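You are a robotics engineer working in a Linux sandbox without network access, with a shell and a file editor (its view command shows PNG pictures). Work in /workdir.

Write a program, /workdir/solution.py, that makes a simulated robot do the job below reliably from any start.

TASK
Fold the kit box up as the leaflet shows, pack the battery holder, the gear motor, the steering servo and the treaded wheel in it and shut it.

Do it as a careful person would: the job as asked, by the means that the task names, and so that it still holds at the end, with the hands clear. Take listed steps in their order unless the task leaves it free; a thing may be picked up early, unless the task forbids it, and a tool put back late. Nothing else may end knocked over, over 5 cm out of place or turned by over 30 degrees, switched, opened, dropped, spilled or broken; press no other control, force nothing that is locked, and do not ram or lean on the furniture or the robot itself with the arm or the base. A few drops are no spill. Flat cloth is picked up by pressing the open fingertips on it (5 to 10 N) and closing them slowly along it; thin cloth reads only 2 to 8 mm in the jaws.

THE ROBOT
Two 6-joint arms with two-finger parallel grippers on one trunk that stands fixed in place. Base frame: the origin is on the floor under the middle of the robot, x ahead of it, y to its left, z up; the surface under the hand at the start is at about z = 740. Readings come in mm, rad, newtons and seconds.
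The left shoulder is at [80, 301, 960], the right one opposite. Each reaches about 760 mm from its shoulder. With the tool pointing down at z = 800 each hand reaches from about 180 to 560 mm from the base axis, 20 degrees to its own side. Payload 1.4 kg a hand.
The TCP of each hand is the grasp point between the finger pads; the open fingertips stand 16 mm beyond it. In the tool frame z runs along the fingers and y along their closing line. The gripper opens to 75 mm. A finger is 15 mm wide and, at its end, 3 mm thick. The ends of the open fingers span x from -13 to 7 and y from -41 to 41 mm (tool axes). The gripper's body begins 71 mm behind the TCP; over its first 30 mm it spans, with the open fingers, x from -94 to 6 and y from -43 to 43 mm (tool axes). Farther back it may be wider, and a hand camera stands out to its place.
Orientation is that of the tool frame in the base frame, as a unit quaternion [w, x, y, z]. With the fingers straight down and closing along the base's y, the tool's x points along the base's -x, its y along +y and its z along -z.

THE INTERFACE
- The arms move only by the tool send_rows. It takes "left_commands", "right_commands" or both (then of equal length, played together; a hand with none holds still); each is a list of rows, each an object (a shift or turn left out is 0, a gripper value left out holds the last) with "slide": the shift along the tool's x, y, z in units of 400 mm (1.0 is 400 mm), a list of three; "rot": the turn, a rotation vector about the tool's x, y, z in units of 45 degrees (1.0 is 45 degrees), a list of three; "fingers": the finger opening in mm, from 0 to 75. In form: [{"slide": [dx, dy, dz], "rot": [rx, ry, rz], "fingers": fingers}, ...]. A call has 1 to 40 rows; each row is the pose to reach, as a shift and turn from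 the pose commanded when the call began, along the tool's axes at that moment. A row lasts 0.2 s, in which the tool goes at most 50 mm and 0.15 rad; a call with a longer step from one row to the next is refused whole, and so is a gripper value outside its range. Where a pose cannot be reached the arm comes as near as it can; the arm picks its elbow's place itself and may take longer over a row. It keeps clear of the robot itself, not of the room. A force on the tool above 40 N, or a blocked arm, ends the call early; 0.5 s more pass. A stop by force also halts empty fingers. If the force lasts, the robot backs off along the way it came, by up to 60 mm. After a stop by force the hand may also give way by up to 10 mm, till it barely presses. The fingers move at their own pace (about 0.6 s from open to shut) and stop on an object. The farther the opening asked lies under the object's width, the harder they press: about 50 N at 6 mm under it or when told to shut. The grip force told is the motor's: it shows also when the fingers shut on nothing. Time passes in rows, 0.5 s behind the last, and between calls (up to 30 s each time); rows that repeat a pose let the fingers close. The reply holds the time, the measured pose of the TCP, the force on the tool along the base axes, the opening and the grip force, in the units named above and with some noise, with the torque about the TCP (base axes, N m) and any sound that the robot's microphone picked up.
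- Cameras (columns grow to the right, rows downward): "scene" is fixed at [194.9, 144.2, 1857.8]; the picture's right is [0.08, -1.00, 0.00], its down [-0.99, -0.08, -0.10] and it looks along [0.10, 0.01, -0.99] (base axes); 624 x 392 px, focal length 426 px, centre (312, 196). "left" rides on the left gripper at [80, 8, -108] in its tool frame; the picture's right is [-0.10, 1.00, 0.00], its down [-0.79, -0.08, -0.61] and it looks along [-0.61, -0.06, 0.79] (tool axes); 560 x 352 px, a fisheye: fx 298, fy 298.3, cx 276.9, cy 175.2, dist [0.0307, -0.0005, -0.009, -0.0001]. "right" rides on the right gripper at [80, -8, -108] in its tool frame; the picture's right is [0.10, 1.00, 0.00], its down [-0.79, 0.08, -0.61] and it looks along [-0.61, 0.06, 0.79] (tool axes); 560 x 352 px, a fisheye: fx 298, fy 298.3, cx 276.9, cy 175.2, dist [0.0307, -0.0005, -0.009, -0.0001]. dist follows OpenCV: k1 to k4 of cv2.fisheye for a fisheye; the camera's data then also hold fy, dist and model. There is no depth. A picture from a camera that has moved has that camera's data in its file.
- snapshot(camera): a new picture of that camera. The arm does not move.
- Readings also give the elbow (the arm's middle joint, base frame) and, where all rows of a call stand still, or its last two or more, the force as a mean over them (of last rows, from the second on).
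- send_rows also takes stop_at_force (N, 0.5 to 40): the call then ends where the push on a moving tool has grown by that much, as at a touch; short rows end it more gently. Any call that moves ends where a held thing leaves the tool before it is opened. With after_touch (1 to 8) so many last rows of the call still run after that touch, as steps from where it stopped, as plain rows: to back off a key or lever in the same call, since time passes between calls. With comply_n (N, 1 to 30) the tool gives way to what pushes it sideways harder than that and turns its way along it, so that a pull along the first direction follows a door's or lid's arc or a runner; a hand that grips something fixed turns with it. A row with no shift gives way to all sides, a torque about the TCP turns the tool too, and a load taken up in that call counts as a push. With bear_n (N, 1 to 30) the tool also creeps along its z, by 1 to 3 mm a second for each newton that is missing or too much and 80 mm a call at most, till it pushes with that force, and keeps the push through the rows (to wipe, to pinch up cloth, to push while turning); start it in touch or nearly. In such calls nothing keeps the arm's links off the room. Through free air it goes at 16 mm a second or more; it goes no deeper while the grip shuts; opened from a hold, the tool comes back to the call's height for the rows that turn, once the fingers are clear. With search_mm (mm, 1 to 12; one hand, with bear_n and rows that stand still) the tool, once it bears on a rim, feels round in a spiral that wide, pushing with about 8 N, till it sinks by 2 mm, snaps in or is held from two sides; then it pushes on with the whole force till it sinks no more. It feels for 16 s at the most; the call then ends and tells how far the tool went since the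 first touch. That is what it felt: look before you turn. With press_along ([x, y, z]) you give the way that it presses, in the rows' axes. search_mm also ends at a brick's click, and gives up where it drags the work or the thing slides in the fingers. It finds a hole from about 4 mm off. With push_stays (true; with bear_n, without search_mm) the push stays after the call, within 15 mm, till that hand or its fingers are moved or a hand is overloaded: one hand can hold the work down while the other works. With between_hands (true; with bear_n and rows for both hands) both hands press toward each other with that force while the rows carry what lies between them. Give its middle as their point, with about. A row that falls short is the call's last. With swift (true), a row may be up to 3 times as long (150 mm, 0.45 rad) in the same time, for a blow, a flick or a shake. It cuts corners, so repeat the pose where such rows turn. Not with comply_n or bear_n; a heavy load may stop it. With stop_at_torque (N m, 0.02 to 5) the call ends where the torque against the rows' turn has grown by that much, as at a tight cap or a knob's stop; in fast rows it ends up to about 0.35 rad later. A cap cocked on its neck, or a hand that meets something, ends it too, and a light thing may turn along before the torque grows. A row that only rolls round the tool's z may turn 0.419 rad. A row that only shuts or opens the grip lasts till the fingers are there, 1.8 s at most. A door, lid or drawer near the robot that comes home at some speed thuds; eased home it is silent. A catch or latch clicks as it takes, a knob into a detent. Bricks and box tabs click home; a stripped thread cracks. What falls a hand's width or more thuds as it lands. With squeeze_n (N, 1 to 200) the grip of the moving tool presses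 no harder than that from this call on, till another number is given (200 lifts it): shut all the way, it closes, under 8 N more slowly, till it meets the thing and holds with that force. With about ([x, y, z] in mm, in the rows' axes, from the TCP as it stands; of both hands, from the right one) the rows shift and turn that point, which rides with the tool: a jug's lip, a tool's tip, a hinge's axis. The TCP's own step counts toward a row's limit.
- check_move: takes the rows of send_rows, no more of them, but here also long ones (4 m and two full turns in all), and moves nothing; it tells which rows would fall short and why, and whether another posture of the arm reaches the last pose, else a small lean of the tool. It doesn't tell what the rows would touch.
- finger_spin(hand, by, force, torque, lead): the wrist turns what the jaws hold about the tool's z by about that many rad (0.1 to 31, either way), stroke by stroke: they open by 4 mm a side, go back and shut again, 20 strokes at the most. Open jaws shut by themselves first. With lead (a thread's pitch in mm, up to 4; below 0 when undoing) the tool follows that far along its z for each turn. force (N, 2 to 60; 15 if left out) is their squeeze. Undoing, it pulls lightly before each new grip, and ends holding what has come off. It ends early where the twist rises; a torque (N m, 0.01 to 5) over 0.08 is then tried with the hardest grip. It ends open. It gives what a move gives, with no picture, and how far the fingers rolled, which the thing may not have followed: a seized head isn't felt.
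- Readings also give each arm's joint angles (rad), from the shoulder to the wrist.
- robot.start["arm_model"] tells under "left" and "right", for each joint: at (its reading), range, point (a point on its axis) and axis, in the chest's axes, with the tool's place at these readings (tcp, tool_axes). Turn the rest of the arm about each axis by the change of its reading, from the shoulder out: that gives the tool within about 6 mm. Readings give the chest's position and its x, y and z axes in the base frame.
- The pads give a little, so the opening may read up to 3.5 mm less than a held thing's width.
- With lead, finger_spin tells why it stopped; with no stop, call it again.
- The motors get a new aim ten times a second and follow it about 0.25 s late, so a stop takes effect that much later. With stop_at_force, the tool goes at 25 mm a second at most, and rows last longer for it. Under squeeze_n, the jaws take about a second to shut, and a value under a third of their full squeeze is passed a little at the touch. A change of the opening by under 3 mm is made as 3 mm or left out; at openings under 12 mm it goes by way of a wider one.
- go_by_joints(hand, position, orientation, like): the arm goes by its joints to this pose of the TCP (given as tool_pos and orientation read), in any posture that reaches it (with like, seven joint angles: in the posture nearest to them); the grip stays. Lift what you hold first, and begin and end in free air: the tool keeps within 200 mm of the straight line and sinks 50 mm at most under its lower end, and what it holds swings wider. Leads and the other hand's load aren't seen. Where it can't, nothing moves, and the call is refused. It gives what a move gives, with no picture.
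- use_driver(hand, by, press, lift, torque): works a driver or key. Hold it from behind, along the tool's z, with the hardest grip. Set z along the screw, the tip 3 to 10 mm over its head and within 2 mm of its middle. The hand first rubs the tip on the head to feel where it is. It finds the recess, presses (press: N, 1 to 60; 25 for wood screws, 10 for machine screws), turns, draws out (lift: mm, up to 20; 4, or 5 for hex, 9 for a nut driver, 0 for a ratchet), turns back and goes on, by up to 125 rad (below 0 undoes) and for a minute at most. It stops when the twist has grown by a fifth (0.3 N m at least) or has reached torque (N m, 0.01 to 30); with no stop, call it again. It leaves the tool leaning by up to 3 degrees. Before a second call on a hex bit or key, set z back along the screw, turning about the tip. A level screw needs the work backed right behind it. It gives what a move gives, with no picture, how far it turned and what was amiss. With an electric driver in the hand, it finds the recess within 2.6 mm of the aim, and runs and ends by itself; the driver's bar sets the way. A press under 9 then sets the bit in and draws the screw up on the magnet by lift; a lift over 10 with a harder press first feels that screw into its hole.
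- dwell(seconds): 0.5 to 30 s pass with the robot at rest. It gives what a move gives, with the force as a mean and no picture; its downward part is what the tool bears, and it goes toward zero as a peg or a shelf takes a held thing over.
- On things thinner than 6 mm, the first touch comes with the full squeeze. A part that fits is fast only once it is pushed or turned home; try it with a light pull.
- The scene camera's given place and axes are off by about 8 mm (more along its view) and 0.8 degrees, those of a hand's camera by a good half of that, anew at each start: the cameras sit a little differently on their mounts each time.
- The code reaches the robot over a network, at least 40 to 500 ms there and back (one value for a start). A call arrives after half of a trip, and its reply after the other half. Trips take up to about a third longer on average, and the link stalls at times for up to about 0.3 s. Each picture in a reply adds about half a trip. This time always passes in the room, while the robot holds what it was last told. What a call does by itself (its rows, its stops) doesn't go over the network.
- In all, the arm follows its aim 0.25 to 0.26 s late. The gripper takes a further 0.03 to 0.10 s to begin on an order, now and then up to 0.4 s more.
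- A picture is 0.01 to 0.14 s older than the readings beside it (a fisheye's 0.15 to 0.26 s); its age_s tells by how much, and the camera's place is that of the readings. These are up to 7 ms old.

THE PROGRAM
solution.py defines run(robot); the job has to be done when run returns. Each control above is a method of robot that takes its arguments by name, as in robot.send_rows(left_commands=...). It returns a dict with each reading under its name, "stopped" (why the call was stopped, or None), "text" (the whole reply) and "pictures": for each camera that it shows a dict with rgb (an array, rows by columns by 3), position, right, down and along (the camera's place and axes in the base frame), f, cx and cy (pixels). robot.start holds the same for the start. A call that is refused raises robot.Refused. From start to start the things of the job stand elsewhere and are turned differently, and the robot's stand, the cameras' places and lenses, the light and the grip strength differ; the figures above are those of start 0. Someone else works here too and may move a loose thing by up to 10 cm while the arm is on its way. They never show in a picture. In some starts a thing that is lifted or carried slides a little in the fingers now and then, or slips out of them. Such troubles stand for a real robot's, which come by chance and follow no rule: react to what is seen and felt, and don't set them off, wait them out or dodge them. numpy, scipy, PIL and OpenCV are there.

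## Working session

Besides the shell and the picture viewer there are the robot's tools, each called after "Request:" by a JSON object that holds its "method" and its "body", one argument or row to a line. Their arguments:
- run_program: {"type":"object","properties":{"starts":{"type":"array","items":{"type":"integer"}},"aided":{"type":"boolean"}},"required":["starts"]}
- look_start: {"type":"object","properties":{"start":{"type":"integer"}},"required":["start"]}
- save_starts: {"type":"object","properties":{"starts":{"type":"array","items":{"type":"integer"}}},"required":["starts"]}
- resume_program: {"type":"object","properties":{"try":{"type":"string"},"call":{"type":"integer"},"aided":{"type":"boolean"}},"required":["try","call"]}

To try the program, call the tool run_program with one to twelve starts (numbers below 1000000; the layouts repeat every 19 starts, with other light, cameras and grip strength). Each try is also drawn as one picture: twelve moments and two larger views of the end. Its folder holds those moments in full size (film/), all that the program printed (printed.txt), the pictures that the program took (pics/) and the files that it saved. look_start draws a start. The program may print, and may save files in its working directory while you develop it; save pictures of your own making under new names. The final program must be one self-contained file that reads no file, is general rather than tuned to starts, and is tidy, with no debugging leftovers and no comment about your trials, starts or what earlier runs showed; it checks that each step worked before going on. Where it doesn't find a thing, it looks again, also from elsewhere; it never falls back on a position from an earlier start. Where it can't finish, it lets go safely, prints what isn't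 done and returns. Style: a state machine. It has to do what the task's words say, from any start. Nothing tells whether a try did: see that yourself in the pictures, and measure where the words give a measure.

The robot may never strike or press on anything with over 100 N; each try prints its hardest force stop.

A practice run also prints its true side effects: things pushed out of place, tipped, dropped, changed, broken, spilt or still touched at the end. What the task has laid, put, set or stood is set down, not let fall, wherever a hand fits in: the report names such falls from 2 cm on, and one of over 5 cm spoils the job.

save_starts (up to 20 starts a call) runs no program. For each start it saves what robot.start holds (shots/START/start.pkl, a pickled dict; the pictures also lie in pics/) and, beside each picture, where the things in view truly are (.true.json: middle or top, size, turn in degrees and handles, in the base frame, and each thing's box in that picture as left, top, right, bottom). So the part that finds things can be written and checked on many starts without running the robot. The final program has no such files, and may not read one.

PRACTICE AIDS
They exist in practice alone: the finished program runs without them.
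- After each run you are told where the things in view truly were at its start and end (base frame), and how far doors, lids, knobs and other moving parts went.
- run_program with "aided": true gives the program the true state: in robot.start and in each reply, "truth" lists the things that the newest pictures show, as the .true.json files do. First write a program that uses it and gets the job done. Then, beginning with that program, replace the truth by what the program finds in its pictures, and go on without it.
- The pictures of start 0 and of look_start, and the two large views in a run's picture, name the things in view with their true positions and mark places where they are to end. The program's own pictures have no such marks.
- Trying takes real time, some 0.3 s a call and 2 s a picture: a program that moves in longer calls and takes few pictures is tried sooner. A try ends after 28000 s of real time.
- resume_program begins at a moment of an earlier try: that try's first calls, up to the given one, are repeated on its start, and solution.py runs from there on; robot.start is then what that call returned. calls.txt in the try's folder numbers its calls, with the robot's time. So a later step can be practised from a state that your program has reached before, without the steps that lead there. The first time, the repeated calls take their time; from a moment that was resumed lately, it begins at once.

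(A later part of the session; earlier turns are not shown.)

```bash
cd /workdir && cat src/10_geom.py src/20_model.py src/44_survey.py src/45_place.py src/47_plan.py
```

```text
"""Folds a mailer box from its flat blank, packs four parts in it and shuts it.

The arms work in the box's frame: its origin is the middle of the box's floor on the table, y runs toward
the lid and x away from the robot. Lengths are in mm, forces in N and crease angles in degrees.
"""
import re
from collections import namedtuple
from contextlib import suppress
from copy import copy, deepcopy
from functools import cached_property
from itertools import groupby, product

import cv2
import numpy as np
from scipy.linalg import block_diag
from scipy.optimize import least_squares
from scipy.spatial.transform import Rotation

X, Y, UP = np.eye(3)
DOWN = np.diag([-1., 1., -1.])
NOTHING = np.zeros(3)


class Trouble(Exception):
    """A step did not work out."""


class NoWay(Trouble):
    """A planned move is out of reach or would meet something; none of it has been sent."""


def vec(*values):
    return np.array(values, float)


def sind(angle):
    return np.sin(np.radians(angle))


def cosd(angle):
    return np.cos(np.radians(angle))


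def atand(y, x):
    return np.degrees(np.arctan2(y, x))


def norm(v):
    return np.linalg.norm(v, axis=-1)


def ramp(value, none, full):
    return np.clip((value - none) / (full - none), 0, 1).astype('f4')


def wrap(angle, period=360):
    return (angle + period / 2) % period - period / 2


def rot(turn):
    """Matrix of a rotation vector that is given in degrees."""
    angle = np.sqrt(np.dot(turn, turn))
    if angle < 1e-10:
        return np.eye(3)
    x, y, z = np.asarray(turn) / angle
    K = np.array([[0, -z, y], [z, 0, -x], [-y, x, 0]])
    return np.eye(3) + sind(angle) * K + (1 - cosd(angle)) * K @ K


def unrot(R):
    return np.degrees(Rotation.from_matrix(R).as_rotvec())


def facing(yaw):
    """Tool axes with the fingers down; at 0 they close along y and the camera is on the robot's side."""
    return rot(UP * yaw) @ DOWN


def nearest_rotation(columns):
    u, _, v = np.linalg.svd(np.array(columns, float).T)
    return u @ v


def steps(start, end, size):
    """Evenly spaced values after start, up to and including end."""
    return np.linspace(start, end, int(abs(end - start) / size) + 2)[1:]


# ---------------------------------------------------------------- the box

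def _mirrored(half):
    return half + [(-x, y) for x, y in half[::-1]]


# name: (parent, a point of the crease, direction away from it, outline), as the blank lies flat
PANELS = {
    'floor': (None, (0, 0), (0, 0), _mirrored([(86.5, -81.6), (86.5, 81.6)])),
    'front': ('floor', (0, -81.6), (0, -1), _mirrored([(86.5, -129.5), (86.5, -81.6)])),
    'top': ('front', (0, -129.5), (0, -1), _mirrored([(83, -136.6), (83, -129.5)])),
    'inner': ('top', (0, -136.6), (0, -1), _mirrored([(30, -180.5), (32, -183.5), (62, -183.5), (64, -180.5),
                                                      (81, -180.5), (83, -136.6)])),
    'back': ('floor', (0, 81.6), (0, 1), _mirrored([(86.5, 81.6), (86.5, 129.5)])),
    'lid': ('back', (0, 129.5), (0, 1), _mirrored([(82.5, 129.5), (82.5, 282.5)])),
    'flap': ('lid', (0, 282.5), (0, 1), _mirrored([(75.7, 282.5), (65.7, 321.5)])),
}
for _s, _n in ((1, '+'), (-1, '-')):
    for _name, _parent, _at, _out, _outline in (
            ('side', 'floor', (86.5, 0), (1, 0), [(86.5, -78.2), (134, -78.2), (134, 78.2), (86.5, 78.2)]),
            ('front ear', 'side' + _n, (110, -78.2), (0, -1),
             [(88.5, -78.2), (88.5, -136.5), (121.5, -136.5), (131.8, -117.5), (131.8, -78.2)]),
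            ('back ear', 'side' + _n, (110, 78.2), (0, 1),
             [(88.5, 78.2), (131.8, 78.2), (131.8, 115), (121.5, 133.4), (88.5, 133.4)]),
            ('wing', 'lid', (82.5, 215), (1, 0),
             [(82.5, 135), (95, 140.5), (110, 155.7), (121, 181), (121, 260), (82.5, 274.7)])):
        PANELS[_name + _n] = (_parent, (_s * _at[0], _at[1]), (_s * _out[0], _out[1]),
                              [(_s * x, y) for x, y in _outline[::_s]])
NAMES = list(PANELS)
SIDES, FRONT_EARS, BACK_EARS, WINGS = ((name + '-', name + '+') for name in ('side', 'front ear', 'back ear', 'wing'))
MIDDLE = vec(0, 70, 0)      # of the blank
SLOT = [(29.3, -76.1), (29.3, -71.8), (65.3, -71.8), (65.3, -76.1)]


def panel_frames(angles):
    """Turn and shift of each panel, from the flat blank to the box with these crease angles."""
    frames = {}
    for name, (parent, at, out, _) in PANELS.items():
        if parent is None:
            frames[name] = np.eye(3), np.zeros(3)
            continue
        R, t = frames[parent]
        pivot = np.array([*at, 1.5])
        Q = rot(vec(out[1], -out[0], 0) * angles.get(name, 0))
        frames[name] = R @ Q, t + R @ (pivot - Q @ pivot)
    return frames


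def _rim_points(outlines, spacing):
    """Points along outlines, with their outward normals (none at a corner) and the number of their outline."""
    points, normals, owner = [], [], []
    for i, outline in enumerate(outlines):
        for a, b in zip(np.array(outline, float), np.roll(outline, -1, 0)):
            length = norm(b - a)
            n = max(1, round(length / spacing))
            for k in range(n):
                points.append([*(a + (b - a) * k / n), 1.5])
                normals.append(np.array([b[1] - a[1], a[0] - b[0], 0]) / length * (k > 0))
                owner.append(i)
    return np.array(points), np.array(normals), np.array(owner)


RIM, RIM_OUT, RIM_PANEL = _rim_points([PANELS[name][3] for name in NAMES], 4)
SLOT_RIM, SLOT_OUT, _ = _rim_points([[(s * x, y) for x, y in SLOT[::s]] for s in (1, -1)], 1.5)


def folded(angles, points=RIM, owner=RIM_PANEL):
    frames = panel_frames(angles)
    R = np.array([frames[n][0] for n in NAMES])[owner]
    return np.einsum('nij,nj->ni', R, points) + np.array([frames[n][1] for n in NAMES])[owner]


def sprung_back(angle):
    """Where a crease comes to rest after it has been bent this far."""
    return np.interp(angle, [12.5, 103, 133, 172], [0, 51, 75, 102])


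class Box:
    """What is known of the box: its place, its crease angles and how sure these are."""

    def __init__(self):
        self.origin, self.yaw, self.mirror = vec(0, 0, 740), 0., 1
        self.angles = dict.fromkeys(NAMES[1:], 0.)
        self.doubt = {}

    @property
    def axes(self):
        """A box whose lid lies to the right has a mirrored frame, so the same moves serve with the arms swapped."""
        return rot(UP * self.yaw) * [self.mirror, 1, 1]

    def to_world(self, points):
        return points @ self.axes.T + self.origin

    def from_world(self, points):
        return (points - self.origin) @ self.axes

    def pose_from_world(self, point, turn):
        return self.from_world(point), self.axes.T @ turn * [1, self.mirror, 1]

    def moved(self, place):
        """The same box at another place (x, y, yaw)."""
        box = copy(self)
        box.origin, box.yaw = vec(*place[:2], self.origin[2]), place[2]
        return box

    @property
    def place(self):
        return vec(*self.origin[:2], self.yaw)

    @property
    def rim(self):
        """Points along the edges of all panels, in the base frame."""
        return self.to_world(folded(self.angles))

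    @property
    def footprint(self):
        return silhouette(cells(self.rim), GRID.shape[:2])

    def expect(self, angles, doubt=8.):
        self.angles.update(angles)
        self.doubt.update(dict.fromkeys(angles, doubt))


# ---------------------------------------------------------------- surveying

# Where a hand looks from: ahead, out to its own side, turned outward by, tilted up by. The first is its place of rest.
LOOKOUTS = [(250, 320, 15, 0), (310, 320, 20, 25), (310, 130, -10, 25), (250, 130, -10, 0)]


def lookout(arm, x, y, yaw, tilt, height=230):
    turn = rot(UP * yaw * arm.side) @ rot(Y * -tilt) @ DOWN
    return arm.box.pose_from_world(vec(x, y * arm.side, TABLE_HEIGHT + height), turn)


def park(arm, at=LOOKOUTS[0]):
    arm.point = FINGERTIPS
    tip, turn = lookout(arm, *at)
    if norm(arm.aim - tip) > 25 or arm.last.fingers < OPEN:
        arm.travel(tip, turn, fingers=OPEN).arrive()
    return arm


def inspect(rig, y, *guesses):
    """Looks at the box from above."""
    park(rig.rear)
    rig.fore.point = FINGERTIPS
    return rig.look(rig.fore.travel(vec(-15, y, 150), DOWN, fingers=OPEN), *guesses)


def poll(views, likenesses):
    """The mean vote of several views on each cell; near and steep views count the most."""
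    weights = [norm(GRID - view.in_world().p) ** -4 * (sample(view.hidden, view.project(GRID)) == 0) for view in views]
    votes = [view.vote(likeness) for view, likeness in zip(views, likenesses)]
    return (np.sum(np.multiply(weights, votes), 0) / (np.sum(weights, 0) + 1e-14)).astype('f4')


def survey(rig, swing, guesses):
    """Looks over the table with both hands, from poses that are turned and raised by swing."""
    views = []
    for arm in sorted(rig.arms, key=lambda arm: -arm.tip[2]):
        park(arm)
    for arm in rig.arms:
        views += [HandView(park(arm, (x, y, yaw + swing, tilt, 230 + swing))) for x, y, yaw, tilt in LOOKOUTS[::-1]]
    DEV['views'] = views
    take_stock(rig, views, guesses)


def take_stock(rig, views, guesses):
    """Finds the box, the parts and the free part of the table."""
    box, colours = rig.box, [Colours(view.in_world()) for view in views]
    card = poll(views, [c.maps['card'] for c in colours])
    *box.origin[:2], box.yaw = search_box(box, card, np.mean([view.p for view in views], 0), np.arange(-90, 270, 5))
    box.mirror = 1 if box.yaw < 90 else -1
    rig.stirred(25, 5)
    shown = [(sample(view.hidden, view.project(box.rim)) == 0).mean() for view in views]
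    fitted = set()
    for i in np.argsort(shown)[::-1]:
        if shown[i] > .3:
            with suppress(Trouble):
                fitted.add(rig.learn(views[i], *guesses).arm)
                views[i].arm.assume(views[i].arm.errors)
    if len(fitted) < 2:
        raise Trouble('the box is not to be seen')
    colours = [Colours(view.in_world()) for view in views]
    free = box.footprint | (poll(views, [c.maps['table'] for c in colours]) > 0)
    for kind in KINDS:
        found = [(part.score - norm(part.at - c.view.p) / 1500, part) for c in colours if (part := find_part(c, kind))]
        if found:
            part = rig.parts[kind.name] = max(found, key=lambda pair: pair[0])[1]
            free |= norm(GRID - part.at) < 45
        elif not is_packed(rig, rig.parts.get(kind.name)):
            rig.parts.pop(kind.name, None)
    rig.free |= free
    rig.table = Table(rig.free)


# ---------------------------------------------------------------- placing the box

def hold_down(arm, at, turn, press, bias=NOTHING, fingers=OPEN):
    """Sets the open fingers on flat card and leaves them pressing on it."""
    arm.point = FINGERTIPS
    arm.travel(vec(*at, 14), turn, fingers).settle(4).touch_down(11).to(push=bias - press * UP).go()


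def lift_off(arm):
    arm.to().by(70 * UP).go()


def drag(rig, goal):
    """Presses the shut fingers of both hands on flat card and slides the box to a place (x, y, yaw)."""
    box = rig.box
    swing = (goal[2] - box.yaw) * box.mirror
    shift = box.from_world(vec(*goal[:2], box.origin[2])) + rot(UP * swing) @ MIDDLE - MIDDLE

    def way(spot, share):
        return rot(UP * swing * share) @ (vec(*spot, 3) - MIDDLE) + MIDDLE + shift * share

    def hold(arm, spots):
        for tilt, spot in product((0, 20, 35), spots):
            outward = (way(spot, .5) - box.from_world(arm.chain.points[0])) * [1, 1, 0]
            turn = rot(np.cross(outward, UP) / norm(outward) * tilt) @ facing(0)
            if all(arm.reaches(way(spot, share) + UP * z, turn) for share, z in product((0, .5, 1.1), (0, 75))):
                return spot, turn
        raise NoWay('the %s hand cannot slide the box there' % arm.name)

    rear, fore = rig.rear, rig.fore
    holds = {rear: hold(rear, product((0, 60, -60), (260, 200, 150))), fore: hold(fore, product((-30, -60, 10), (-35, 20)))}
    for arm, (spot, turn) in holds.items():
        arm.travel(way(spot, 0) + 70 * UP, turn, fingers=OPEN)
        rig.look(arm)
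    for arm, (spot, turn) in holds.items():
        arm.to(way(spot, 0) + 12 * UP, fingers=0).by(-12 * UP, step=6).to(push=-10 * UP)
    rig.play()
    for share in steps(0, 1, 14 / (norm(shift) + abs(swing) * 3.5)):
        for arm, (spot, turn) in holds.items():
            speed = (way(spot, share) - way(spot, share - .01)) * 100
            ahead = speed / max(norm(speed), 15)
            arm.to(way(spot, share) + 9 * ahead, push=4.3 * ahead - 10 * UP)
        for arm in holds:
            arm.wait(len(arm.other.rows) - len(arm.rows))
    for arm in holds:
        arm.wait(2).to(push=-8 * UP).to().by(70 * UP).wait(1, fingers=OPEN)
    rig.play()
    box.origin[:2], box.yaw = goal[:2], goal[2]
    rig.stirred(12, 3)
    rig.look(fore)


# ---------------------------------------------------------------- finding room to work

class Rehearsal(Rig):
    """A copy of the rig on which every move simply comes true. It shows whether work has room with the box at a place."""

    def __init__(self, rig, place, caution):
        shared = {id(rig): self, id(rig.robot): None, id(rig.table): rig.table}
        self.__dict__ = deepcopy(rig.__dict__, shared)
        self.area = np.max([rig.box.moved(at).footprint for at in np.linspace(rig.box.place, place, 12)], 0)
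        *self.box.origin[:2], self.box.yaw = place
        for arm in self.arms:
            arm.point = FINGERTIPS
            rest = arm.solve(*lookout(arm, *LOOKOUTS[0]))
            arm.halt(rest, rest)
        self.caution = caution

    def play(self):
        """Marks the area of the table where the hands come low."""
        for arm in self.arms:
            for row in arm.rows:
                balls = arm.true_balls(row.aim, row.fingers)
                for i in np.flatnonzero(balls[:, 2] - RADII < TABLE_HEIGHT + 26):
                    cv2.circle(self.area, cells(balls[i]).round().astype(int).tolist(), round(RADII[i] / CELL), 1, -1)
            arm.sent, arm.rows = arm.last, []
            arm.q, arm.opening = arm.sent.aim, arm.sent.fingers

    def look(self, arm, *guesses):
        self.play()

    def check(self, holds, failure):
        pass


def rehearse(rig, place, works, caution):
    """The rig as it would be after these works with the box at this place, or None if they have no room."""
    with suppress(NoWay):
        rehearsal = Rehearsal(rig, place, caution)
        for work in works:
            work(rehearsal)
        return rehearsal


def apart(place, other):
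    return norm((place - other) * [1, 1, 3])


def find_station(rig, works, best):
    """Rehearses as many of the works as have room together, with the box as near to the best place as may be."""
    box = rig.box
    best = vec(best[0], best[1] * box.mirror, best[2] if box.mirror > 0 else 180 - best[2])
    offsets = np.array(list(product(range(-60, 61, 12), range(-60, 81, 20), range(-18, 19, 6))))
    places = [place for place in best + offsets[np.argsort(apart(offsets, 0))]
              if rig.table.support(box.moved(place).to_world(block(-60, 60, -130, 280))).min() > 8
              and rig.table.room(box.moved(place).rim).min() > 10]
    trials = [(box.place, 1)] * bool(apart(box.place, best) < 35) + [(at, c) for c in (2, 1) for at in places[:70]]
    for chosen, (place, caution) in product((works, works[:1]), trials):
        if rehearsal := rehearse(rig, place, chosen, caution):
            return rehearsal, chosen
    raise NoWay('there is no room to work on the box')


def bring_to_station(rig, coming):
    """Clears the parts out of the way of the coming steps and slides the box to where the next ones have room."""
    box, plans = rig.box, []
    for station, group in groupby((step for step in coming if step.station), lambda step: step.station):
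        plans.append(find_station(plans[-1][0] if plans else rig, [step.work for step in group], station))
    area, goal, works = np.max([rehearsal.area for rehearsal, _ in plans], 0), plans[0][0].box.place, plans[0][1]
    say('station', ints(goal), len(works))
    for kind in KINDS:
        rig.check(kind.name in rig.parts, 'the %s is not to be seen' % kind.name)
        part = rig.parts[kind.name]
        if distance_to(area, top_of(kind, part)).min() < 8 or not any(grips(rig, kind, part, True)):
            lay_aside(rig, kind, area)
    lag = vec(0, 0, 3)
    for tries in range(7):
        if apart(goal, box.place) < 18 + 4 * tries and rehearse(rig, box.place, works, 1 - tries / 6):
            return
        way = (goal - box.place) * min(1, 190 / (apart(goal, box.place) + 1))
        aim = box.place + way + np.clip(way, -lag, lag)
        drag(rig, aim)
        lag = np.minimum(abs(aim - box.place), [20, 20, 6])
    raise Trouble('the box does not slide to its place')
```

```bash
cd /workdir && cat src/50_fold.py src/60_lid.py
```

```text
# ---------------------------------------------------------------- creasing

LEANING = rot(X * -34) @ facing(-90)


class Crease:
    """A panel that hinges on card which lies on the table."""

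    def __init__(self, box, name, at, out, length, yaw):
        self.box, self.name, self.length, self.turn = box, name, length, facing(yaw)
        self.hinge, self.out, self.axis = vec(*at, 1.5), out, np.cross(out, UP)

    @property
    def angle(self):
        return self.box.angles[self.name]

    def ray(self, angle):
        return self.out * cosd(angle) + UP * sind(angle)

    def edge(self, angle, radius=None):
        """A point of the panel's outer face."""
        return self.hinge + (radius or self.length) * self.ray(angle) + 1.5 * self.ray(angle - 90)


class Pinch:
    """Bends a panel with one hand: one finger stands on the card and holds it down, the other draws the edge in.

    The hand rolls over its standing finger so that the edge never has to slip on the other finger's pad.
    """

    def __init__(self, arm, crease, most_tilt):
        self.arm, self.crease, self.most_tilt = arm, crease, most_tilt
        self.start = max(crease.angle, 0)
        height = crease.edge(self.start)[2]
        self.depth = deepest = height - min(2, height / 3)
        for _ in range(4):
            self.first_tilt = np.degrees(np.arcsin((height - self.depth - 3) / OPEN))
            reach = crease.ray(self.first_tilt) * (OPEN - 5)
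            self.foot = (self.finger(self.start, self.first_tilt) - reach) * [1, 1, 0] + 3 * UP
            self.depth = min(deepest, max(10, crease.length - norm(self.foot - crease.hinge) * sind(most_tilt - 2)))

    def finger(self, angle, tilt):
        """Place of the drawing fingertip."""
        return self.crease.edge(angle) + self.crease.ray(max(tilt - 90, angle - 180)) * self.depth

    def shape(self, angle):
        """Tilt and opening of the hand when the panel stands at this angle."""
        out = self.crease.out
        span = self.crease.edge(angle) - self.foot
        tilt = atand(span[2], span @ out) - np.degrees(np.arcsin(min(1, self.depth / norm(span))))
        span = self.finger(angle, tilt if norm(span) > self.depth * 1.2 else 0) - self.foot
        return atand(span[2], span @ out), norm(span)

    def pose(self, tilt, opening, lift=0):
        crease = self.crease
        return self.foot + crease.ray(tilt) * opening / 2 + UP * lift, rot(crease.axis * tilt) @ crease.turn

    def lean(self, tilt, opening, carried=0., draw=0., press=24., **how):
        """Queues a move with the hand pressing down; carried is the part of that which the drawing finger bears."""
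        crease, press = self.crease, press + tilt / 10
        torque = crease.axis * ((press / 2 - carried) * opening * cosd(tilt))
        return self.arm.to(*self.pose(tilt, opening), -press * UP - draw * crease.out, torque, **how)

    def viewpoint(self):
        """A pose from which the panel's edge shows against the table: from outside while it is low, else from inside."""
        crease, above = self.crease, UP * (self.crease.edge(self.start)[2] + 25)
        if self.start > 60:
            return crease.hinge - crease.out * 55 + above, crease.turn
        swung = rot(np.cross(crease.turn[:, 0], crease.out) * 30) @ crease.turn
        return crease.hinge + crease.out * (crease.length - 20) + above, swung

    def bend(self, limit):
        """Bends the panel as far as the hand may tilt, and tells how far that is."""
        arm, tilt, reached = self.arm, self.first_tilt, self.start
        on_table, ahead = 6 * (self.depth < 6), 10 if self.start < 35 else 3
        squeeze = 13 if self.start < 20 else 18
        arm.to(*self.pose(tilt, OPEN, self.depth + 18)).to(*self.pose(tilt, OPEN, 8), step=12).settle().touch_down(8)
        self.lean(tilt, OPEN, on_table).go()
        arm.anchor()
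        self.lean(tilt, OPEN, on_table, 4).wait(1, OPEN - 5 - ahead).go(squeeze)
        for angle in steps(self.start, limit, 5):
            if self.shape(angle)[0] > self.most_tilt + 1:
                break
            reached = angle
            self.roll_to(angle, 5, ahead)
        arm.wait(25 if reached > 125 else 0).go(squeeze)
        self.roll_to(reached, 0, ahead)
        arm.wait(2)
        for angle in steps(reached, min(reached - 10, 100), 6):
            tilt = self.roll_to(angle, 0, -2)
        self.lean(tilt, OPEN, press=14, fingers=OPEN, step=4).go()
        arm.to().by(UP * (25 + OPEN / 2 * sind(tilt)), turn=self.crease.turn).go(FULL_SQUEEZE)
        return reached

    def roll_to(self, angle, draw, ahead):
        tilt, opening = self.shape(angle)
        carried = np.interp(angle, [self.start, self.start + 10, 105, 150], [0, -5, -3, 10 if draw else 0])
        self.lean(tilt, opening, carried, draw, 24 if draw else 14, fingers=max(12, opening - ahead))
        return tilt


def crease_in_stages(rig, arm, crease, wanted, tries=5, most_tilt=40, limits=(128, 156)):
    """Pinches till the panel rests at the wanted angle. The first limit holds while it is low and the lever short."""
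    box = rig.box
    arm.point = FINGERTIPS
    guesses = []
    for attempt in range(tries + 1):
        arm.travel(*Pinch(arm, crease, most_tilt).viewpoint(), fingers=OPEN)
        rig.look(arm, *guesses)
        before = crease.angle
        if before > wanted or attempt == tries:
            return rig.check(before > wanted - 9, 'the crease of the %s does not take' % crease.name)
        pinches = [Pinch(arm, crease, most_tilt - less) for less in (0, 2, 4, 6)]
        pinch = next((p for p in pinches if arm.reaches(*p.pose(p.most_tilt, 45))), pinches[-1])
        after = sprung_back(pinch.bend(limits[int(before > 62)]))
        box.expect({crease.name: after}, 12)
        if after > 80:
            box.expect({name: -15 for name in NAMES if PANELS[name][0] == crease.name}, 12)
        guesses = [{crease.name: before}, {crease.name: (before + after) / 2}]
        rig.stirred()


def turn_ear(rig, arm, name, first):
    """Takes an ear by its faces and twists it right round, so that it springs back to square."""
    box = rig.box
    side, (x, y), (_, way), _ = PANELS[name]
    far = np.sign(x)
    arm.point = FINGERTIPS

    def hand(angle):
        R, t = panel_frames({side: 85, name: angle})[name]
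        along, down = R[:, 1] * way * far, R[:, 0] * -far
        return R @ vec(far * 117, y + way * (41 + far * 4), 1.5) + t, np.c_[along, np.cross(down, along), down]

    tip, turn = hand(first)
    arm.travel(tip + 45 * UP, turn, fingers=OPEN, above=90)
    box.expect({name: box.angles[name]})
    rig.look(arm, {name: -35}, {name: -10}, {name: 25})
    arm.to(hand(np.clip(box.angles[name], -25, 40))[0] + 30 * UP).settle(3).by(-30 * UP).to(fingers=30).to(tip, fingers=14).go()
    arm.wait(1, fingers=0).go()
    rig.check(1 < arm.opening < 5, 'the fingers have missed the %s' % name)
    for angle in [*steps(first, 171, 6), *[171] * 35, *steps(171, 95, 6)]:
        arm.to(*hand(angle))
    arm.go()
    arm.wait(1, fingers=20).by(40 * UP).go()
    box.expect({name: 88}, 3)
    rig.stirred(3, 1)


def lift_front(rig, arm):
    """Slips one finger under the edge of the inner wall and lifts it till the front wall stays ajar."""
    crease = Crease(rig.box, 'front', (-20, -81.6), -Y, 79.5, 0)
    arm.point = FINGERTIPS

    def hand(angle):
        tilt = np.interp(angle, [0, 95], [-55, -25])
        push = crease.ray(angle + 90) * np.interp(angle, [5, 20], [0, 3])
        return crease.edge(angle) - crease.ray(tilt) * OPEN / 2, rot(crease.axis * tilt) @ crease.turn, push, OPEN

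    tip, turn = hand(5)[:2]
    arm.travel(tip - 25 * Y, turn, fingers=OPEN, above=110).settle(3).follow(hand, [5, 50, 90], 7)
    arm.to(*hand(70)[:2]).to(*hand(42)[:2]).by(-45 * Y).go()
    rig.box.expect({'front': 34, 'inner': 22})


# The angles of the front wall and the top, and the push along the front wall that keeps the floor on the table.
TOP_TWIST = [(55, 0, 7), (65, 15, 10), (65, 40, 10), (60, 70, 10), (55, 90, 10), (50, 108, 10), (50, 80, 5), (50, 55, 0)]


def crease_top(rig, arm):
    """Grips the inner wall and the narrow top together and twists them over, so that the top's lower crease bends."""
    crease = Crease(rig.box, 'front', (-20, -81.6), -Y, 47.9, 0)

    def hand(front, top, press=0):
        tip = crease.hinge + crease.ray(front) * crease.length + crease.ray(front + top)
        return tip, rot(crease.axis * (front + top - 90)) @ rot(Y * -15) @ crease.turn, -press * crease.ray(front)

    arm.point = FINGERTIPS
    tip, turn = hand(42, 0)[:2]
    arm.travel(tip + 65 * crease.ray(50), turn, fingers=OPEN, above=80).to(tip)
    rig.look(arm)
    arm.to(tip, turn, fingers=30).to(fingers=18).settle()
    arm.wait(1, fingers=0).go()
    for stage in TOP_TWIST:
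        arm.to(*hand(*stage)).go()
    arm.wait(1, fingers=25).by(crease.ray(105) * 65).go()
    rig.box.expect({'front': 36, 'top': 48, 'inner': 17}, 5)
    rig.stirred(4, 1)


# The outer fingertip's height, the hand's tilt, its opening and its downward push as it rolls the inner wall in.
FRONT_ROLL = np.array([(35, -42, OPEN, 0), (35, -42, 48, 0), (35, -20, 40, 2), (31, -3, 34, 3), (19, 6, 27, 3)])


def roll_front(rig, arm):
    """Raises the front wall on one finger, rolls the inner wall over the ears with the other and pinches it home."""
    crease = Crease(rig.box, 'front', (-25, -81.6), -Y, 56, 0)
    arm.point = FINGERTIPS

    def hand(finger, tilt, opening, push):
        return finger - crease.ray(tilt) * opening / 2, rot(crease.axis * tilt) @ crease.turn, push, opening

    def raising(angle):
        finger = crease.edge(angle) - crease.ray(max(angle, 48)) * 21
        return hand(finger, -42, OPEN, crease.ray(angle + 90) * (1 + angle / 25))

    def rolling(stage):
        height, tilt, opening, down = (np.interp(stage, range(len(FRONT_ROLL)), column) for column in FRONT_ROLL.T)
        return hand(vec(-25, -85, height), tilt, opening, vec(0, 3, -down))

    tip, turn = raising(crease.angle)[:2]
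    arm.travel(tip - 18 * Y, turn, fingers=OPEN, above=110)
    rig.look(arm)
    arm.follow(raising, [crease.angle, 84], 7, 10)
    arm.follow(rolling, range(len(FRONT_ROLL)), .25, 12, 3)
    for _ in range(6):
        opening = arm.opening
        arm.to(*hand(vec(-25, -85, 19), 6, opening, NOTHING)[:2], fingers=opening + 4).wait(1, fingers=0)
        for tilt in steps(6, -1, 2):
            arm.to(*hand(vec(-25, -83, 19), tilt, max(10, opening - 8), NOTHING)[:2])
        arm.wait(1).go()
        if arm.opening < 10.5:
            break


def seat_tabs(rig, arm):
    """Lets the lightly pinching fingers slip down the front wall; they drag the inner wall's tabs into their slots."""
    arm.wait(2).go(13)
    for press in 12, 18, 22, 26:
        if 'click' not in rig.heard:
            arm.to(push=-press * UP).wait(3).go()
    arm.to().wait(1, fingers=30).by(60 * UP).go(FULL_SQUEEZE)
    rig.box.expect({'front': 50, 'top': 50, 'inner': 55})
    rig.check('click' in rig.heard, 'the tabs do not click home')
    rig.box.expect({**dict.fromkeys((*SIDES, *FRONT_EARS, 'front'), 89.5), 'top': 81, 'inner': 99}, .1)

# ---------------------------------------------------------------- the lid

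def ray(angle):
    return vec(0, cosd(angle), sind(angle))


def pitched(tilt):
    """Tool axes with the hand leaning toward the box's front by this angle."""
    return rot(X * tilt) @ DOWN


def on_lid(back, lid, along=153.):
    """A point on the lid's middle line; along is measured from its hinge."""
    return vec(0, 81.6, 1.5) + ray(back) * 47.9 + ray(back + lid) * along


def between(table, stage):
    return [np.interp(stage, range(len(table)), column) for column in zip(*table)]


def hold_floor(arm):
    hold_down(arm, (0, 0), pitched(30), 25, -2 * Y, fingers=0)


# The angles of the back wall, the lid and the flap, and the pull along the lid.
LID_LIFT = [(0, 0, 75, 0), (12, 14, 64, 2), (42, 14, 24, 6), (68, 2, 10, 3), (14, 0, 76, 0)]


def lift_lid(rig, arm):
    """Pulls the lid up by its flap, so that the back wall's crease gives and the lid stays off the table."""
    arm.point = FINGERTIPS

    def hand(stage):
        back, lid, flap, pull = between(LID_LIFT, stage)
        return on_lid(back, lid) + ray(back + lid + flap) * 13, pitched(back + lid + flap - 90), ray(back + lid + 15) * pull, 0

    tip, turn = hand(0)[:2]
    arm.travel(tip + vec(0, 20, 45), turn, fingers=50)
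    rig.look(arm)
    hold_floor(arm.other)
    arm.to(tip + 10 * Y).to(tip, fingers=12, step=4).wait(2, fingers=0).go()
    arm.follow(hand, range(len(LID_LIFT)), .15, 8, 2)
    arm.wait(2, fingers=40).by(45 * UP).go()
    rig.box.expect({'back': 16, 'lid': -2, 'flap': 45})


# The angles of the back wall and the lid, the leading fingertip's place along the lid, the tilt, push and opening.
UNDER_LID = [(0, 5, 135, -52, 0, 0), (15, 45, 128, -48, 1, 0), (35, 40, 105, -48, 1, 0)]
BACK_UP = UNDER_LID + [(45, 35, 50, -50, 2, 0), (60, 28, 10, -50, 3, 0), (91, 28, 4, -45, 5, 0)]
LID_OVER = UNDER_LID + [(84, 18, 90, -40, 2, 0), (86, 45, 75, -32, 2.5, 40), (87, 70, 66, -30, 2.5, OPEN)]


def push_lid(arm, path, marks=(0, 3, 5)):
    """Gets under the lid's end and pushes the lid from behind."""
    arm.point = FINGERTIPS

    def hand(stage):
        back, lid, along, tilt, push, opening = between(path, stage)
        finger = on_lid(back, lid, along) + ray(back + lid - 90) * 2
        return finger + ray(tilt) * (opening / 2 + 2), pitched(tilt), ray(back + lid + 75) * push, opening

    tip, turn = hand(marks[0])[:2]
    arm.travel(tip + 75 * Y, turn, fingers=0, above=120).to(tip).go()
    arm.follow(hand, marks, .15, 3)


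def raise_back(rig, arm):
    """Pushes the back wall up against the ears; it then springs back halfway."""
    push_lid(arm, BACK_UP)
    arm.wait(15).to(vec(0, 130, 45), pitched(-52)).to(vec(0, 290, 45)).go()
    rig.box.expect({'back': 41, 'lid': 0})


def lower_lid(rig):
    """One hand stops the box from sliding, the other pushes the lid over till the flap hangs above the front wall."""
    rig.fore.point = FINGERTIPS
    rig.fore.travel(vec(0, -100, 33), pitched(60), fingers=0).to(vec(0, -83, 33), step=8)
    push_lid(rig.rear, LID_OVER, (0, 3, 5) if rig.box.angles['lid'] < 25 else (3, 4, 5))
    rig.box.expect({'back': 90, 'lid': 65}, 4)


def tuck_flap(rig):
    """The fore hand bends the flap in by its edge and takes it down behind the front wall; the other backs the box."""
    rear, fore, box = rig.rear, rig.fore, rig.box

    def hand(slope, flap, push=0):
        finger = on_lid(90, slope - 90) + ray(slope + flap) * 31 + ray(slope + flap - 90) * 1.5
        return finger + ray(48) * 18, pitched(48), push * Y, 36

    def tucking(stage):
        return hand(*between([(slope, 66, 0), (157, 88, 2.5), (158, 110, 3), (169, 103, 3)], stage))

    fore.by(-50 * Y).to(hand(156, 45)[0] + ray(120) * 45, pitched(48), fingers=36)
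    rig.stirred(5, 1)
    rig.look(fore)
    slope = box.angles['back'] + box.angles['lid']
    fore.to(hand(slope, 45)[0] + ray(120) * 18).settle(2).to(tucking(0)[0], step=6).go()
    stop = vec(0, 84, 43) + ray(-58) * 25
    rear.by(vec(0, 15, 12)).to(stop + vec(0, 25, 12), pitched(-58), fingers=48).to(stop + 7 * UP, step=8).settle(3)
    rear.by(-7 * UP).to(push=vec(0, -2, -12)).go()
    fore.follow(tucking, [0, 1], .2, 4)
    box.expect({'lid': 67, 'flap': 80})
    rig.stirred(5, 1)
    rig.look(fore)
    fore.follow(tucking, [1, 2, 2.5], .15, 4).follow(tucking, [2.5, 3], .15, 8, 1)
    fore.to(fore.tip - ray(48) * 18 + ray(20) * 18, pitched(20), push=vec(0, 2, -3)).go()
    fore.to(fore.tip + ray(20) * 18 - ray(0) * 18, pitched(0), push=-1.5 * UP).by(vec(0, -8, 8)).by(25 * UP).go()
    box.expect({'back': 88, 'lid': 86, 'flap': 92}, 3)


def press_lid(rig):
    rear, fore = rig.rear, rig.fore
    fore.to(vec(0, -52, 85), pitched(15), fingers=0).to(vec(0, -52, 48), push=-4 * UP, step=6).to(push=-9 * UP).wait(20).go()
    rear.to().by(vec(0, 15, 10)).by(60 * UP).go()
    fore.to().by(10 * UP, step=3).by(70 * UP).go()
    rig.box.expect({'back': 88, 'lid': 93, 'flap': 85}, 3)
```

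```bash
cd /workdir && cat src/30_vision.py src/35_table.py
```

```text
# ---------------------------------------------------------------- seeing

def sample(image, uv):
    uv = uv.astype('f4').reshape(len(uv), -1, 2)
    return cv2.remap(image, uv[..., 0], uv[..., 1], cv2.INTER_LINEAR, borderMode=cv2.BORDER_REPLICATE)


class View:
    """A picture with its camera; p and R place the camera in whatever frame the caller works in."""

    def __init__(self, pic):
        self.rgb = np.asarray(pic['rgb'])
        self.p = np.array(pic['position'], float)
        u, _, v = np.linalg.svd(np.array([pic['right'], pic['down'], pic['along']]).T)
        self.R = u @ v
        self.f = np.array([pic['f'], pic.get('fy', pic['f'])])
        self.c = np.array([pic['cx'], pic['cy']])
        self.k = pic.get('dist')
        self.hidden = np.ones(self.rgb.shape[:2], 'u1')
        self.hidden[3:-3, 3:-3] = 0

    def project(self, points):
        ray = (points - self.p) @ self.R
        if self.k is None:
            return ray[..., :2] / np.maximum(ray[..., 2:], 1) * self.f + self.c
        r = norm(ray[..., :2]) + 1e-9
        t = np.minimum(np.arctan2(r, ray[..., 2]), 1.5)
        d = t * np.polyval([*self.k[::-1], 1], t * t)
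        return ray[..., :2] * (d / r)[..., None] * self.f + self.c

    def hide(self, corners, margin=4):
        """Marks the pixels that a convex body covers."""
        corners = np.array(corners, float)
        dense = np.vstack([(corners[:, None] * a + corners * (1 - a)).reshape(-1, 3) for a in (.25, .5)])
        dense = dense[(dense - self.p) @ self.R[:, 2] > 5]
        if len(dense) > 2:
            hull = cv2.convexHull(self.project(dense).round().astype('i4'))
            cv2.fillConvexPoly(self.hidden, hull, 1)
            cv2.polylines(self.hidden, [hull], True, 1, 2 * margin)

    @cached_property
    def solid(self):
        """0 in narrow dark gaps such as the floor's slots, 1 elsewhere."""
        red = cv2.GaussianBlur(self.rgb[..., 0].astype('f4'), (0, 0), .6) + 5
        return np.clip((red / cv2.morphologyEx(red, cv2.MORPH_CLOSE, np.ones((23, 23))) - .5) / .4, 0, 1)

    @cached_property
    def card(self):
        """How much each pixel looks like brown card rather than the grey table or the red floor, 0 to 1."""
        rgb = cv2.GaussianBlur(self.rgb.astype('f4'), (0, 0), .7)
        warmth = (rgb[..., 0] - rgb[..., 2]) / (rgb.sum(2) + 20)
        warmth *= ramp((rgb[..., 0] + 6) * (rgb[..., 2] + 6) / (rgb[..., 1] + 6) ** 2, 1.35, 1.15)
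        seen = warmth[self.hidden == 0]
        low, high = -.02, .18
        for _ in range(4):
            mid = (low + high) / 2
            low, high = np.median(np.r_[seen[seen < mid], low]), np.median(np.r_[seen[seen >= mid], high])
            if high - low < .09:
                low, high = (high - .16, high) if mid > .08 else (low, low + .16)
        warm = np.clip((warmth - low) / (high - low), 0, 1)
        lit = np.percentile(np.r_[rgb[..., 0][(warm > .5) & (self.hidden == 0)], 100], 70)
        return (warm * np.clip(rgb[..., 0] / lit * 6 - .8, 0, 1)).astype('f4')

    def normals(self, place, points, outward):
        """Outward normals, in the picture, of edges through these points."""
        mid = self.project(place(points))
        along = self.project(place(points + np.cross(UP, outward))) - mid
        normal = along[:, ::-1] * [1, -1] / (norm(along)[:, None] + 1e-9)
        return normal * np.sign(((self.project(place(points + outward)) - mid) * normal).sum(1))[:, None]

    def outline(self, angles, with_slots):
        """The edges of the box model that show well: its rim against the background, and the slots."""
        normal = self.normals(lambda points: folded(angles, points), RIM, RIM_OUT)
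        faces = [folded(angles, RIM + UP * z) for z in (-1.5, 1.5)]
        lower, upper = pixels = [self.project(face) for face in faces]
        on_top = ((upper - lower) * normal).sum(1, keepdims=True) > 0
        uv = np.where(on_top, upper, lower)
        mask, cover = np.zeros_like(self.hidden), self.hidden.copy()
        for i in range(len(NAMES)):
            for face in pixels:
                for image in (mask, cover) if faces[1][RIM_PANEL == i, 2].max() > 10 else (mask,):
                    cv2.fillPoly(image, [(face[RIM_PANEL == i] * 8).round().astype('i4')], 1, shift=3)
        beyond = uv[:, None] + normal[:, None] * np.array([2, 4, 7])[:, None]
        ok = RIM_OUT.any(1) & ~sample(mask, beyond).any(1) & ~sample(self.hidden, uv).any(1)
        slots = SLOT_RIM + 1.5 * UP
        shown = SLOT_OUT.any(1) & ~sample(cover, self.project(slots)).any(1) & (norm(slots - self.p) < 260) & with_slots
        flat = np.vstack([(RIM + np.where(on_top, 1.5, -1.5) * UP)[ok], slots[shown]])
        normal = np.vstack([normal[ok], self.normals(np.array, slots, SLOT_OUT)[shown]])
        owner = np.r_[RIM_PANEL[ok], np.zeros(shown.sum(), int)]
        return flat, owner, normal, np.arange(len(flat)) >= ok.sum(), mask


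EDGE_BIAS = .3      # pixels by which blur makes the card look smaller
Fit = namedtuple('Fit', 'p R move spread angles doubt agreeing share cost')


def fit_box(view, angles, doubt, pivot, prior, reach, first_move):
    """Moves the camera (in the box frame) and the doubted creases till the model's outline lies on the card's.

    A move is a shift and a turn about the pivot; prior is its covariance; reach is how many pixels to search.
    """
    angles, free = dict(angles), list(doubt)
    p0, R0, a0 = view.p, view.R, np.array([angles[n] for n in free])
    stiffness = np.linalg.inv(block_diag(prior, *[d * d for d in doubt.values()]))
    x = np.r_[first_move, np.zeros(len(free))]

    def place(x):
        Q = rot(x[3:6])
        view.p, view.R = pivot + Q @ (p0 - pivot) + x[:3], Q @ R0
        angles.update(zip(free, a0 + x[6:]))

    def misfit(x):
        place(x)
        return ((view.project(folded(angles, flat, owner)) - target) * normal).sum(1)

    for width in [w for w in (40, 32, 24, 16, 10, 8, 6, 4, 3) if w <= reach]:
        flat, owner, normal, is_slot, mask = view.outline(angles, width <= 10)
        if len(flat) < 15:
            return Fit(p0, R0, x[:6], prior, angles, doubt, 0, 0., np.inf)
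        uv = view.project(folded(angles, flat, owner))
        offsets = np.arange(-width, width + .1, .5)
        line = uv[:, None] + normal[:, None] * offsets[:, None]
        gap = normal[:, None] * (1 + width / 12)
        drop = np.where(is_slot[:, None], *[sample(image, line - gap) - sample(image, line + gap)
                                            for image in (view.solid, view.card)]) * (1 - sample(view.hidden, line))
        best = (drop - np.abs(offsets) * .2 / width).argmax(1)
        near = np.maximum(drop - .15, 1e-6) * (np.abs(offsets - offsets[best, None]) <= 2)
        target = uv + normal * ((near * offsets).sum(1) / near.sum(1) + EDGE_BIAS)[:, None]
        found = drop.max(1) > .3
        e = misfit(x)
        J = np.array([(misfit(x + d * .05) - e) / .05 for d in np.eye(len(x))]).T
        dx = np.zeros(len(x))
        for scale in (1, .5, .3, .2, .2):
            w = found / (1 + ((e + J @ dx) / (width * scale)) ** 2) / max(1.5, width * scale) ** 2
            spread = np.linalg.inv(J.T * w @ J + stiffness)
            dx = -spread @ (J.T * w @ e + stiffness @ x)
        x = x + dx
    good = found & (np.abs(misfit(x)) < 1.5)
    mismatch = np.count_nonzero(((view.card > .5) != mask) & (view.hidden == 0))
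    doubt = dict(zip(free, np.maximum(np.sqrt(np.diag(spread))[6:], 2)))
    return Fit(view.p, view.R, x[:6], spread[:6, :6], angles, doubt, int(good.sum()), good.mean(), mismatch / 40 - good.sum())


def find_fingertip(grey, guess):
    """Pixel of the apex of the dark finger that points up near the guess."""
    k = 4
    corner = np.maximum(guess.round().astype(int) - 40, 0)
    patch = cv2.resize(grey[corner[1]:corner[1] + 100, corner[0]:corner[0] + 80], None, fx=k, fy=k,
                       interpolation=cv2.INTER_CUBIC)
    level = (np.median(patch[:25 * k]) + np.percentile(patch[-10 * k:], 15)) / 2
    for _ in range(2):
        labels = cv2.connectedComponents((patch < level).astype('u1'))[1]
        rows, cols = np.nonzero(labels == np.bincount(labels[-1], minlength=2)[1:].argmax() + 1)
        if not len(rows) or not 5 * k <= rows.min() < 90 * k:
            return None
        top = rows.min()
        mid = cols[rows < top + 2 * k].mean()
        level = (np.median(patch[top - 5 * k:top - 2 * k, int(mid)]) + patch[top + 5 * k, int(mid)]) / 2
    return corner + np.array([mid + .5, top]) / k - .5


def fit_mount(view, opening):
    """Shift (mm) and turn (degrees) of a hand camera, given in the tool frame, that put the fingertips right."""
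    tips = np.array([[6.5, s * (opening / 2 + 1.3), 15] for s in (-1, 1)])
    grey = cv2.GaussianBlur(view.rgb.astype('f4').mean(2), (0, 0), .6)
    seen = [find_fingertip(grey, uv) for uv in view.project(tips)]
    if any(uv is None for uv in seen):
        return None
    p0, R0 = view.p, view.R

    def misfit(x):
        view.p, view.R = p0 + x[:3], rot(x[3:]) @ R0
        return np.r_[(view.project(tips) - seen).ravel() / .4, x[:3] / 4, x[3:] / .4]

    result = least_squares(misfit, np.zeros(6))
    view.p, view.R = p0, R0
    return result.x if result.cost < 11 else None


def hand_bodies(opening):
    """Corners of the fingers and the gripper's body in the tool frame."""
    finger = [(7, 0, 16), (7, 3, 16), (-4, 0, 16), (-4, 3, 16), (-41, 0, -16), (-41, 11, -16), (-60, 0, -30),
              (7, 0, -58), (7, 24, -58), (-60, 26, -58), (-60, 0, -58)]
    body = [(x, y, z) for x, z in ((-96, -38), (6, -66), (6, -100), (-96, -100)) for y in (-60, 60)]
    return [np.array([(x, s * (y + opening / 2), z) for x, y, z in finger]) for s in (-1, 1)] + [np.array(body)]


# ---------------------------------------------------------------- the table and the parts

TABLE_HEIGHT, CELL = 740., 4.
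GRID = np.stack(np.meshgrid(np.arange(152, 880, CELL), np.arange(-780, 780, CELL), TABLE_HEIGHT, indexing='ij'), -1)[:, :, 0]


def cells(points):
    """Columns and rows of the grid under points of the base frame."""
    return (points[..., 1::-1] - GRID[0, 0, 1::-1]) / CELL


def silhouette(rim, shape):
    """The cells that the box's panels cover, given the columns and rows of their rims."""
    mask = np.zeros(shape, 'u1')
    for i in range(len(NAMES)):
        cv2.fillPoly(mask, [(rim[RIM_PANEL == i] * 8).round().astype('i4')], 1, shift=3)
    return mask


def search_box(box, card, camera, yaws):
    """The place at which the box best matches a map that holds 1 for card, -1 for other things and 0 for the unseen."""
    middle, matches = box.to_world(MIDDLE), []
    rim = box.rim
    rim = camera + (rim - camera) * (camera[2] - TABLE_HEIGHT) / np.maximum(camera[2] - rim[:, 2:], 40) - middle
    for yaw in yaws:
        shadow = rim + (box.rim - middle) @ (rot(UP * (yaw - box.yaw)).T - np.eye(3))
        mask = silhouette(shadow[:, 1::-1] / CELL + 90, (181, 181))
        score = cv2.filter2D(card, -1, 2. * mask - cv2.dilate(mask, np.ones((21, 21))), borderType=cv2.BORDER_CONSTANT)
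        at = GRID.reshape(-1, 3)[score.argmax()] - rot(UP * yaw) @ MIDDLE
        matches.append((score.max(), *at[:2], yaw))
    return np.array(max(matches)[1:])


class Table:
    """Where the table top is free. What lies between it and the robot is a void, all else an obstacle."""
    LEAFLET_LEAN = .45

    def __init__(self, free):
        labels = cv2.connectedComponents(cv2.morphologyEx(free.astype('u1'), cv2.MORPH_CLOSE, np.ones((9, 9))))[1]
        free = labels == np.bincount(labels.ravel())[1:].argmax() + 1
        void = np.arange(len(free))[:, None] < max(np.median(free.argmax(0)[free.any(0)]) + 8, 24)
        self.maps = [cv2.distanceTransform(mask.astype('u1'), cv2.DIST_L2, 5).clip(0, 200) * CELL for mask in (free, free | void)]

    def support(self, points):
        """How far the free top reaches round each point."""
        return sample(self.maps[0], cells(points)).ravel()

    def room(self, points):
        """How far each point is from the leaflet, the walls and other things."""
        return sample(self.maps[1], cells(points - X * self.LEAFLET_LEAN * (points[:, 2:] - TABLE_HEIGHT))).ravel()


class Colours:
    """How much each pixel of a view, placed in the base frame, has each colour; the table's own grey is the measure."""

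    def __init__(self, view):
        self.view, self.cells = view, view.project(GRID)
        r, g, b = np.log(cv2.GaussianBlur(view.rgb.astype('f4'), (0, 0), .7) + 6).transpose(2, 0, 1)
        tone = np.dstack([g, r - g, g - b])
        seen = sample(tone, self.cells)[(sample(view.hidden, self.cells) == 0) & (norm(GRID[..., :2] - [420, 0]) < 480)
                                        & (abs(GRID[..., 0] - 430) < 200)]
        grey = seen[(seen[:, 0] > 3.9) & (abs(seen[:, 1] + .15) < .2) & (abs(seen[:, 2]) < .25)]
        tone -= np.median(np.vstack([grey, [[4.8, -.1, 0]] * 30]), 0)
        light, red, yellow = tone.transpose(2, 0, 1)
        tint = cv2.GaussianBlur(tone[..., 1:], (0, 0), 1.5)
        self.maps = {
            'table': ramp(norm(tint), .09, .05) * ramp(light, -1, -.8) * ramp(light, .5, .35),
            'card': ramp(red, .15, .25) * ramp(red - yellow, .3, .15) * ramp(yellow, .2, .3) * ramp(yellow, .95, .75),
            'black': ramp(light, -.45, -.95) * ramp(abs(red + yellow), .52, .32),
            'yellow': ramp(yellow - red / 2, .35, .75),
            'blue': ramp(yellow, -.2, -.6),
            'red': ramp(red - yellow, .25, .6)}

    def from_above(self, colour):
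        return sample(self.maps[colour] * (1 - self.view.hidden), self.cells)


def block(x0, x1, y0, y1, z0=0., z1=18.5):
    return np.array(list(product((x0, x1), (y0, y1), (z0, z1))), float)


def drum(radius, z0=0., z1=18.):
    return np.array([(radius * cosd(a), radius * sind(a), z) for a in range(0, 360, 24) for z in (z0, z1)])


# Each kind has the colour to search for, and marks: colours that fill bodies, and how far they have to stand out.
Kind = namedtuple('Kind', 'name length width colour marks')
KINDS = [
    Kind('battery holder', 64, 32, 'black', [(['black', 'red'], [block(-32, 32, -16, 16)], .5),
                                            (['red'], [block(-25, -17, -4, 4, 18)], .08)]),
    Kind('gear motor', 65, 22, 'yellow', [(['yellow'], [block(-4.5, 32.5, -11, 11)], .5),
                                         (['black'], [block(-32.5, -27, -10, 10, 1, 17)], .05)]),
    Kind('steering servo', 54, 37, 'blue', [(['blue'], [block(-20, 20, -17.5, 17.5), block(-27, 27, 9, 11.5)], .45)]),
    Kind('treaded wheel', 50, 50, 'yellow', [(['black', 'yellow'], [drum(25)], .5), (['yellow'], [drum(17, 17)], .25)]),
]
Sighting = namedtuple('Sighting', 'at yaw score')


def contrasts(colours, kind, pose, base):
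    """How far each mark stands out from its surroundings, if the part lies at this pose (x, y, yaw)."""
    view, R, at = colours.view, rot(UP * pose[2]), vec(*pose[:2], base)
    corners = view.project(block(-45, 45, -45, 45) + at)
    low = np.maximum(corners.min(0).astype(int), 0)
    window = tuple(slice(a, max(a + 1, b)) for a, b in zip(low[::-1], corners.max(0).astype(int)[::-1]))
    shown, found = 1. - view.hidden[window], []

    def cover(bodies):
        mask = np.zeros(shown.shape, 'u1')
        for body in bodies if shown.size else ():
            hull = cv2.convexHull(((view.project(body @ R.T + at) - low) * 16).astype('i4'))
            cv2.fillConvexPoly(mask, hull, 255, cv2.LINE_AA, 4)
        return mask / 255

    for names, bodies, _ in kind.marks:
        colour = np.minimum(sum(colours.maps[name][window] for name in names), 1)
        inside = cover(bodies)
        rim = cover([b + (b - b.mean(0)) / np.ptp(b, axis=0) * [10, 10, 0] for b in bodies]) - inside
        if (inside * shown).sum() < .7 * inside.sum() + 1:
            return np.zeros(len(kind.marks))
        found.append(np.subtract(*[(colour * mask * shown).sum() / ((mask * shown).sum() + 1e-6) for mask in (inside, rim)]))
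    return np.array(found)


def fit_part(colours, kind, seed, base):
    weights = [1, .25][:len(kind.marks)]

    def score(pose):
        return contrasts(colours, kind, pose, base) @ weights

    def climb(pose, sizes):
        best = score(pose)
        for size in sizes:
            for move in np.vstack([np.eye(3), -np.eye(3)]) * [size, size, 2.5 * size]:
                while (value := score(pose + move)) > best:
                    pose, best = pose + move, value
        return pose

    middle = kind.marks[0][1][0].mean(0)
    starts = [climb(vec(*(seed - rot(UP * yaw) @ middle)[:2], yaw), [4]) for yaw in range(0, 360, 30)]
    pose = max((climb(pose, [3, 1.5, .7, .4]) for pose in sorted(starts, key=score)[-3:]), key=score)
    if all(contrasts(colours, kind, pose, base) > [least for _, _, least in kind.marks]):
        return Sighting(vec(*pose[:2], base), pose[2], score(pose))


def find_part(colours, kind, near=None, within=np.inf, base=TABLE_HEIGHT):
    """The best sighting of a part in a view, or None."""
    mask = cv2.morphologyEx((colours.from_above(kind.colour) > .4).astype('u1'), cv2.MORPH_CLOSE, np.ones((3, 3)))
    _, _, stats, centres = cv2.connectedComponentsWithStats(mask)
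    sightings = []
    for area, (column, row) in zip(stats[1:, cv2.CC_STAT_AREA] * CELL ** 2, centres[1:]):
        seed = GRID[round(row), round(column)]
        seed = seed + (colours.view.p - seed) * (base + 12 - seed[2]) / (colours.view.p[2] - seed[2])
        if 400 < area < 6000 and (near is None or norm((seed - near)[:2]) < within):
            sightings.append(fit_part(colours, kind, seed, base))
    return max(filter(None, sightings), key=lambda s: s.score, default=None)
```

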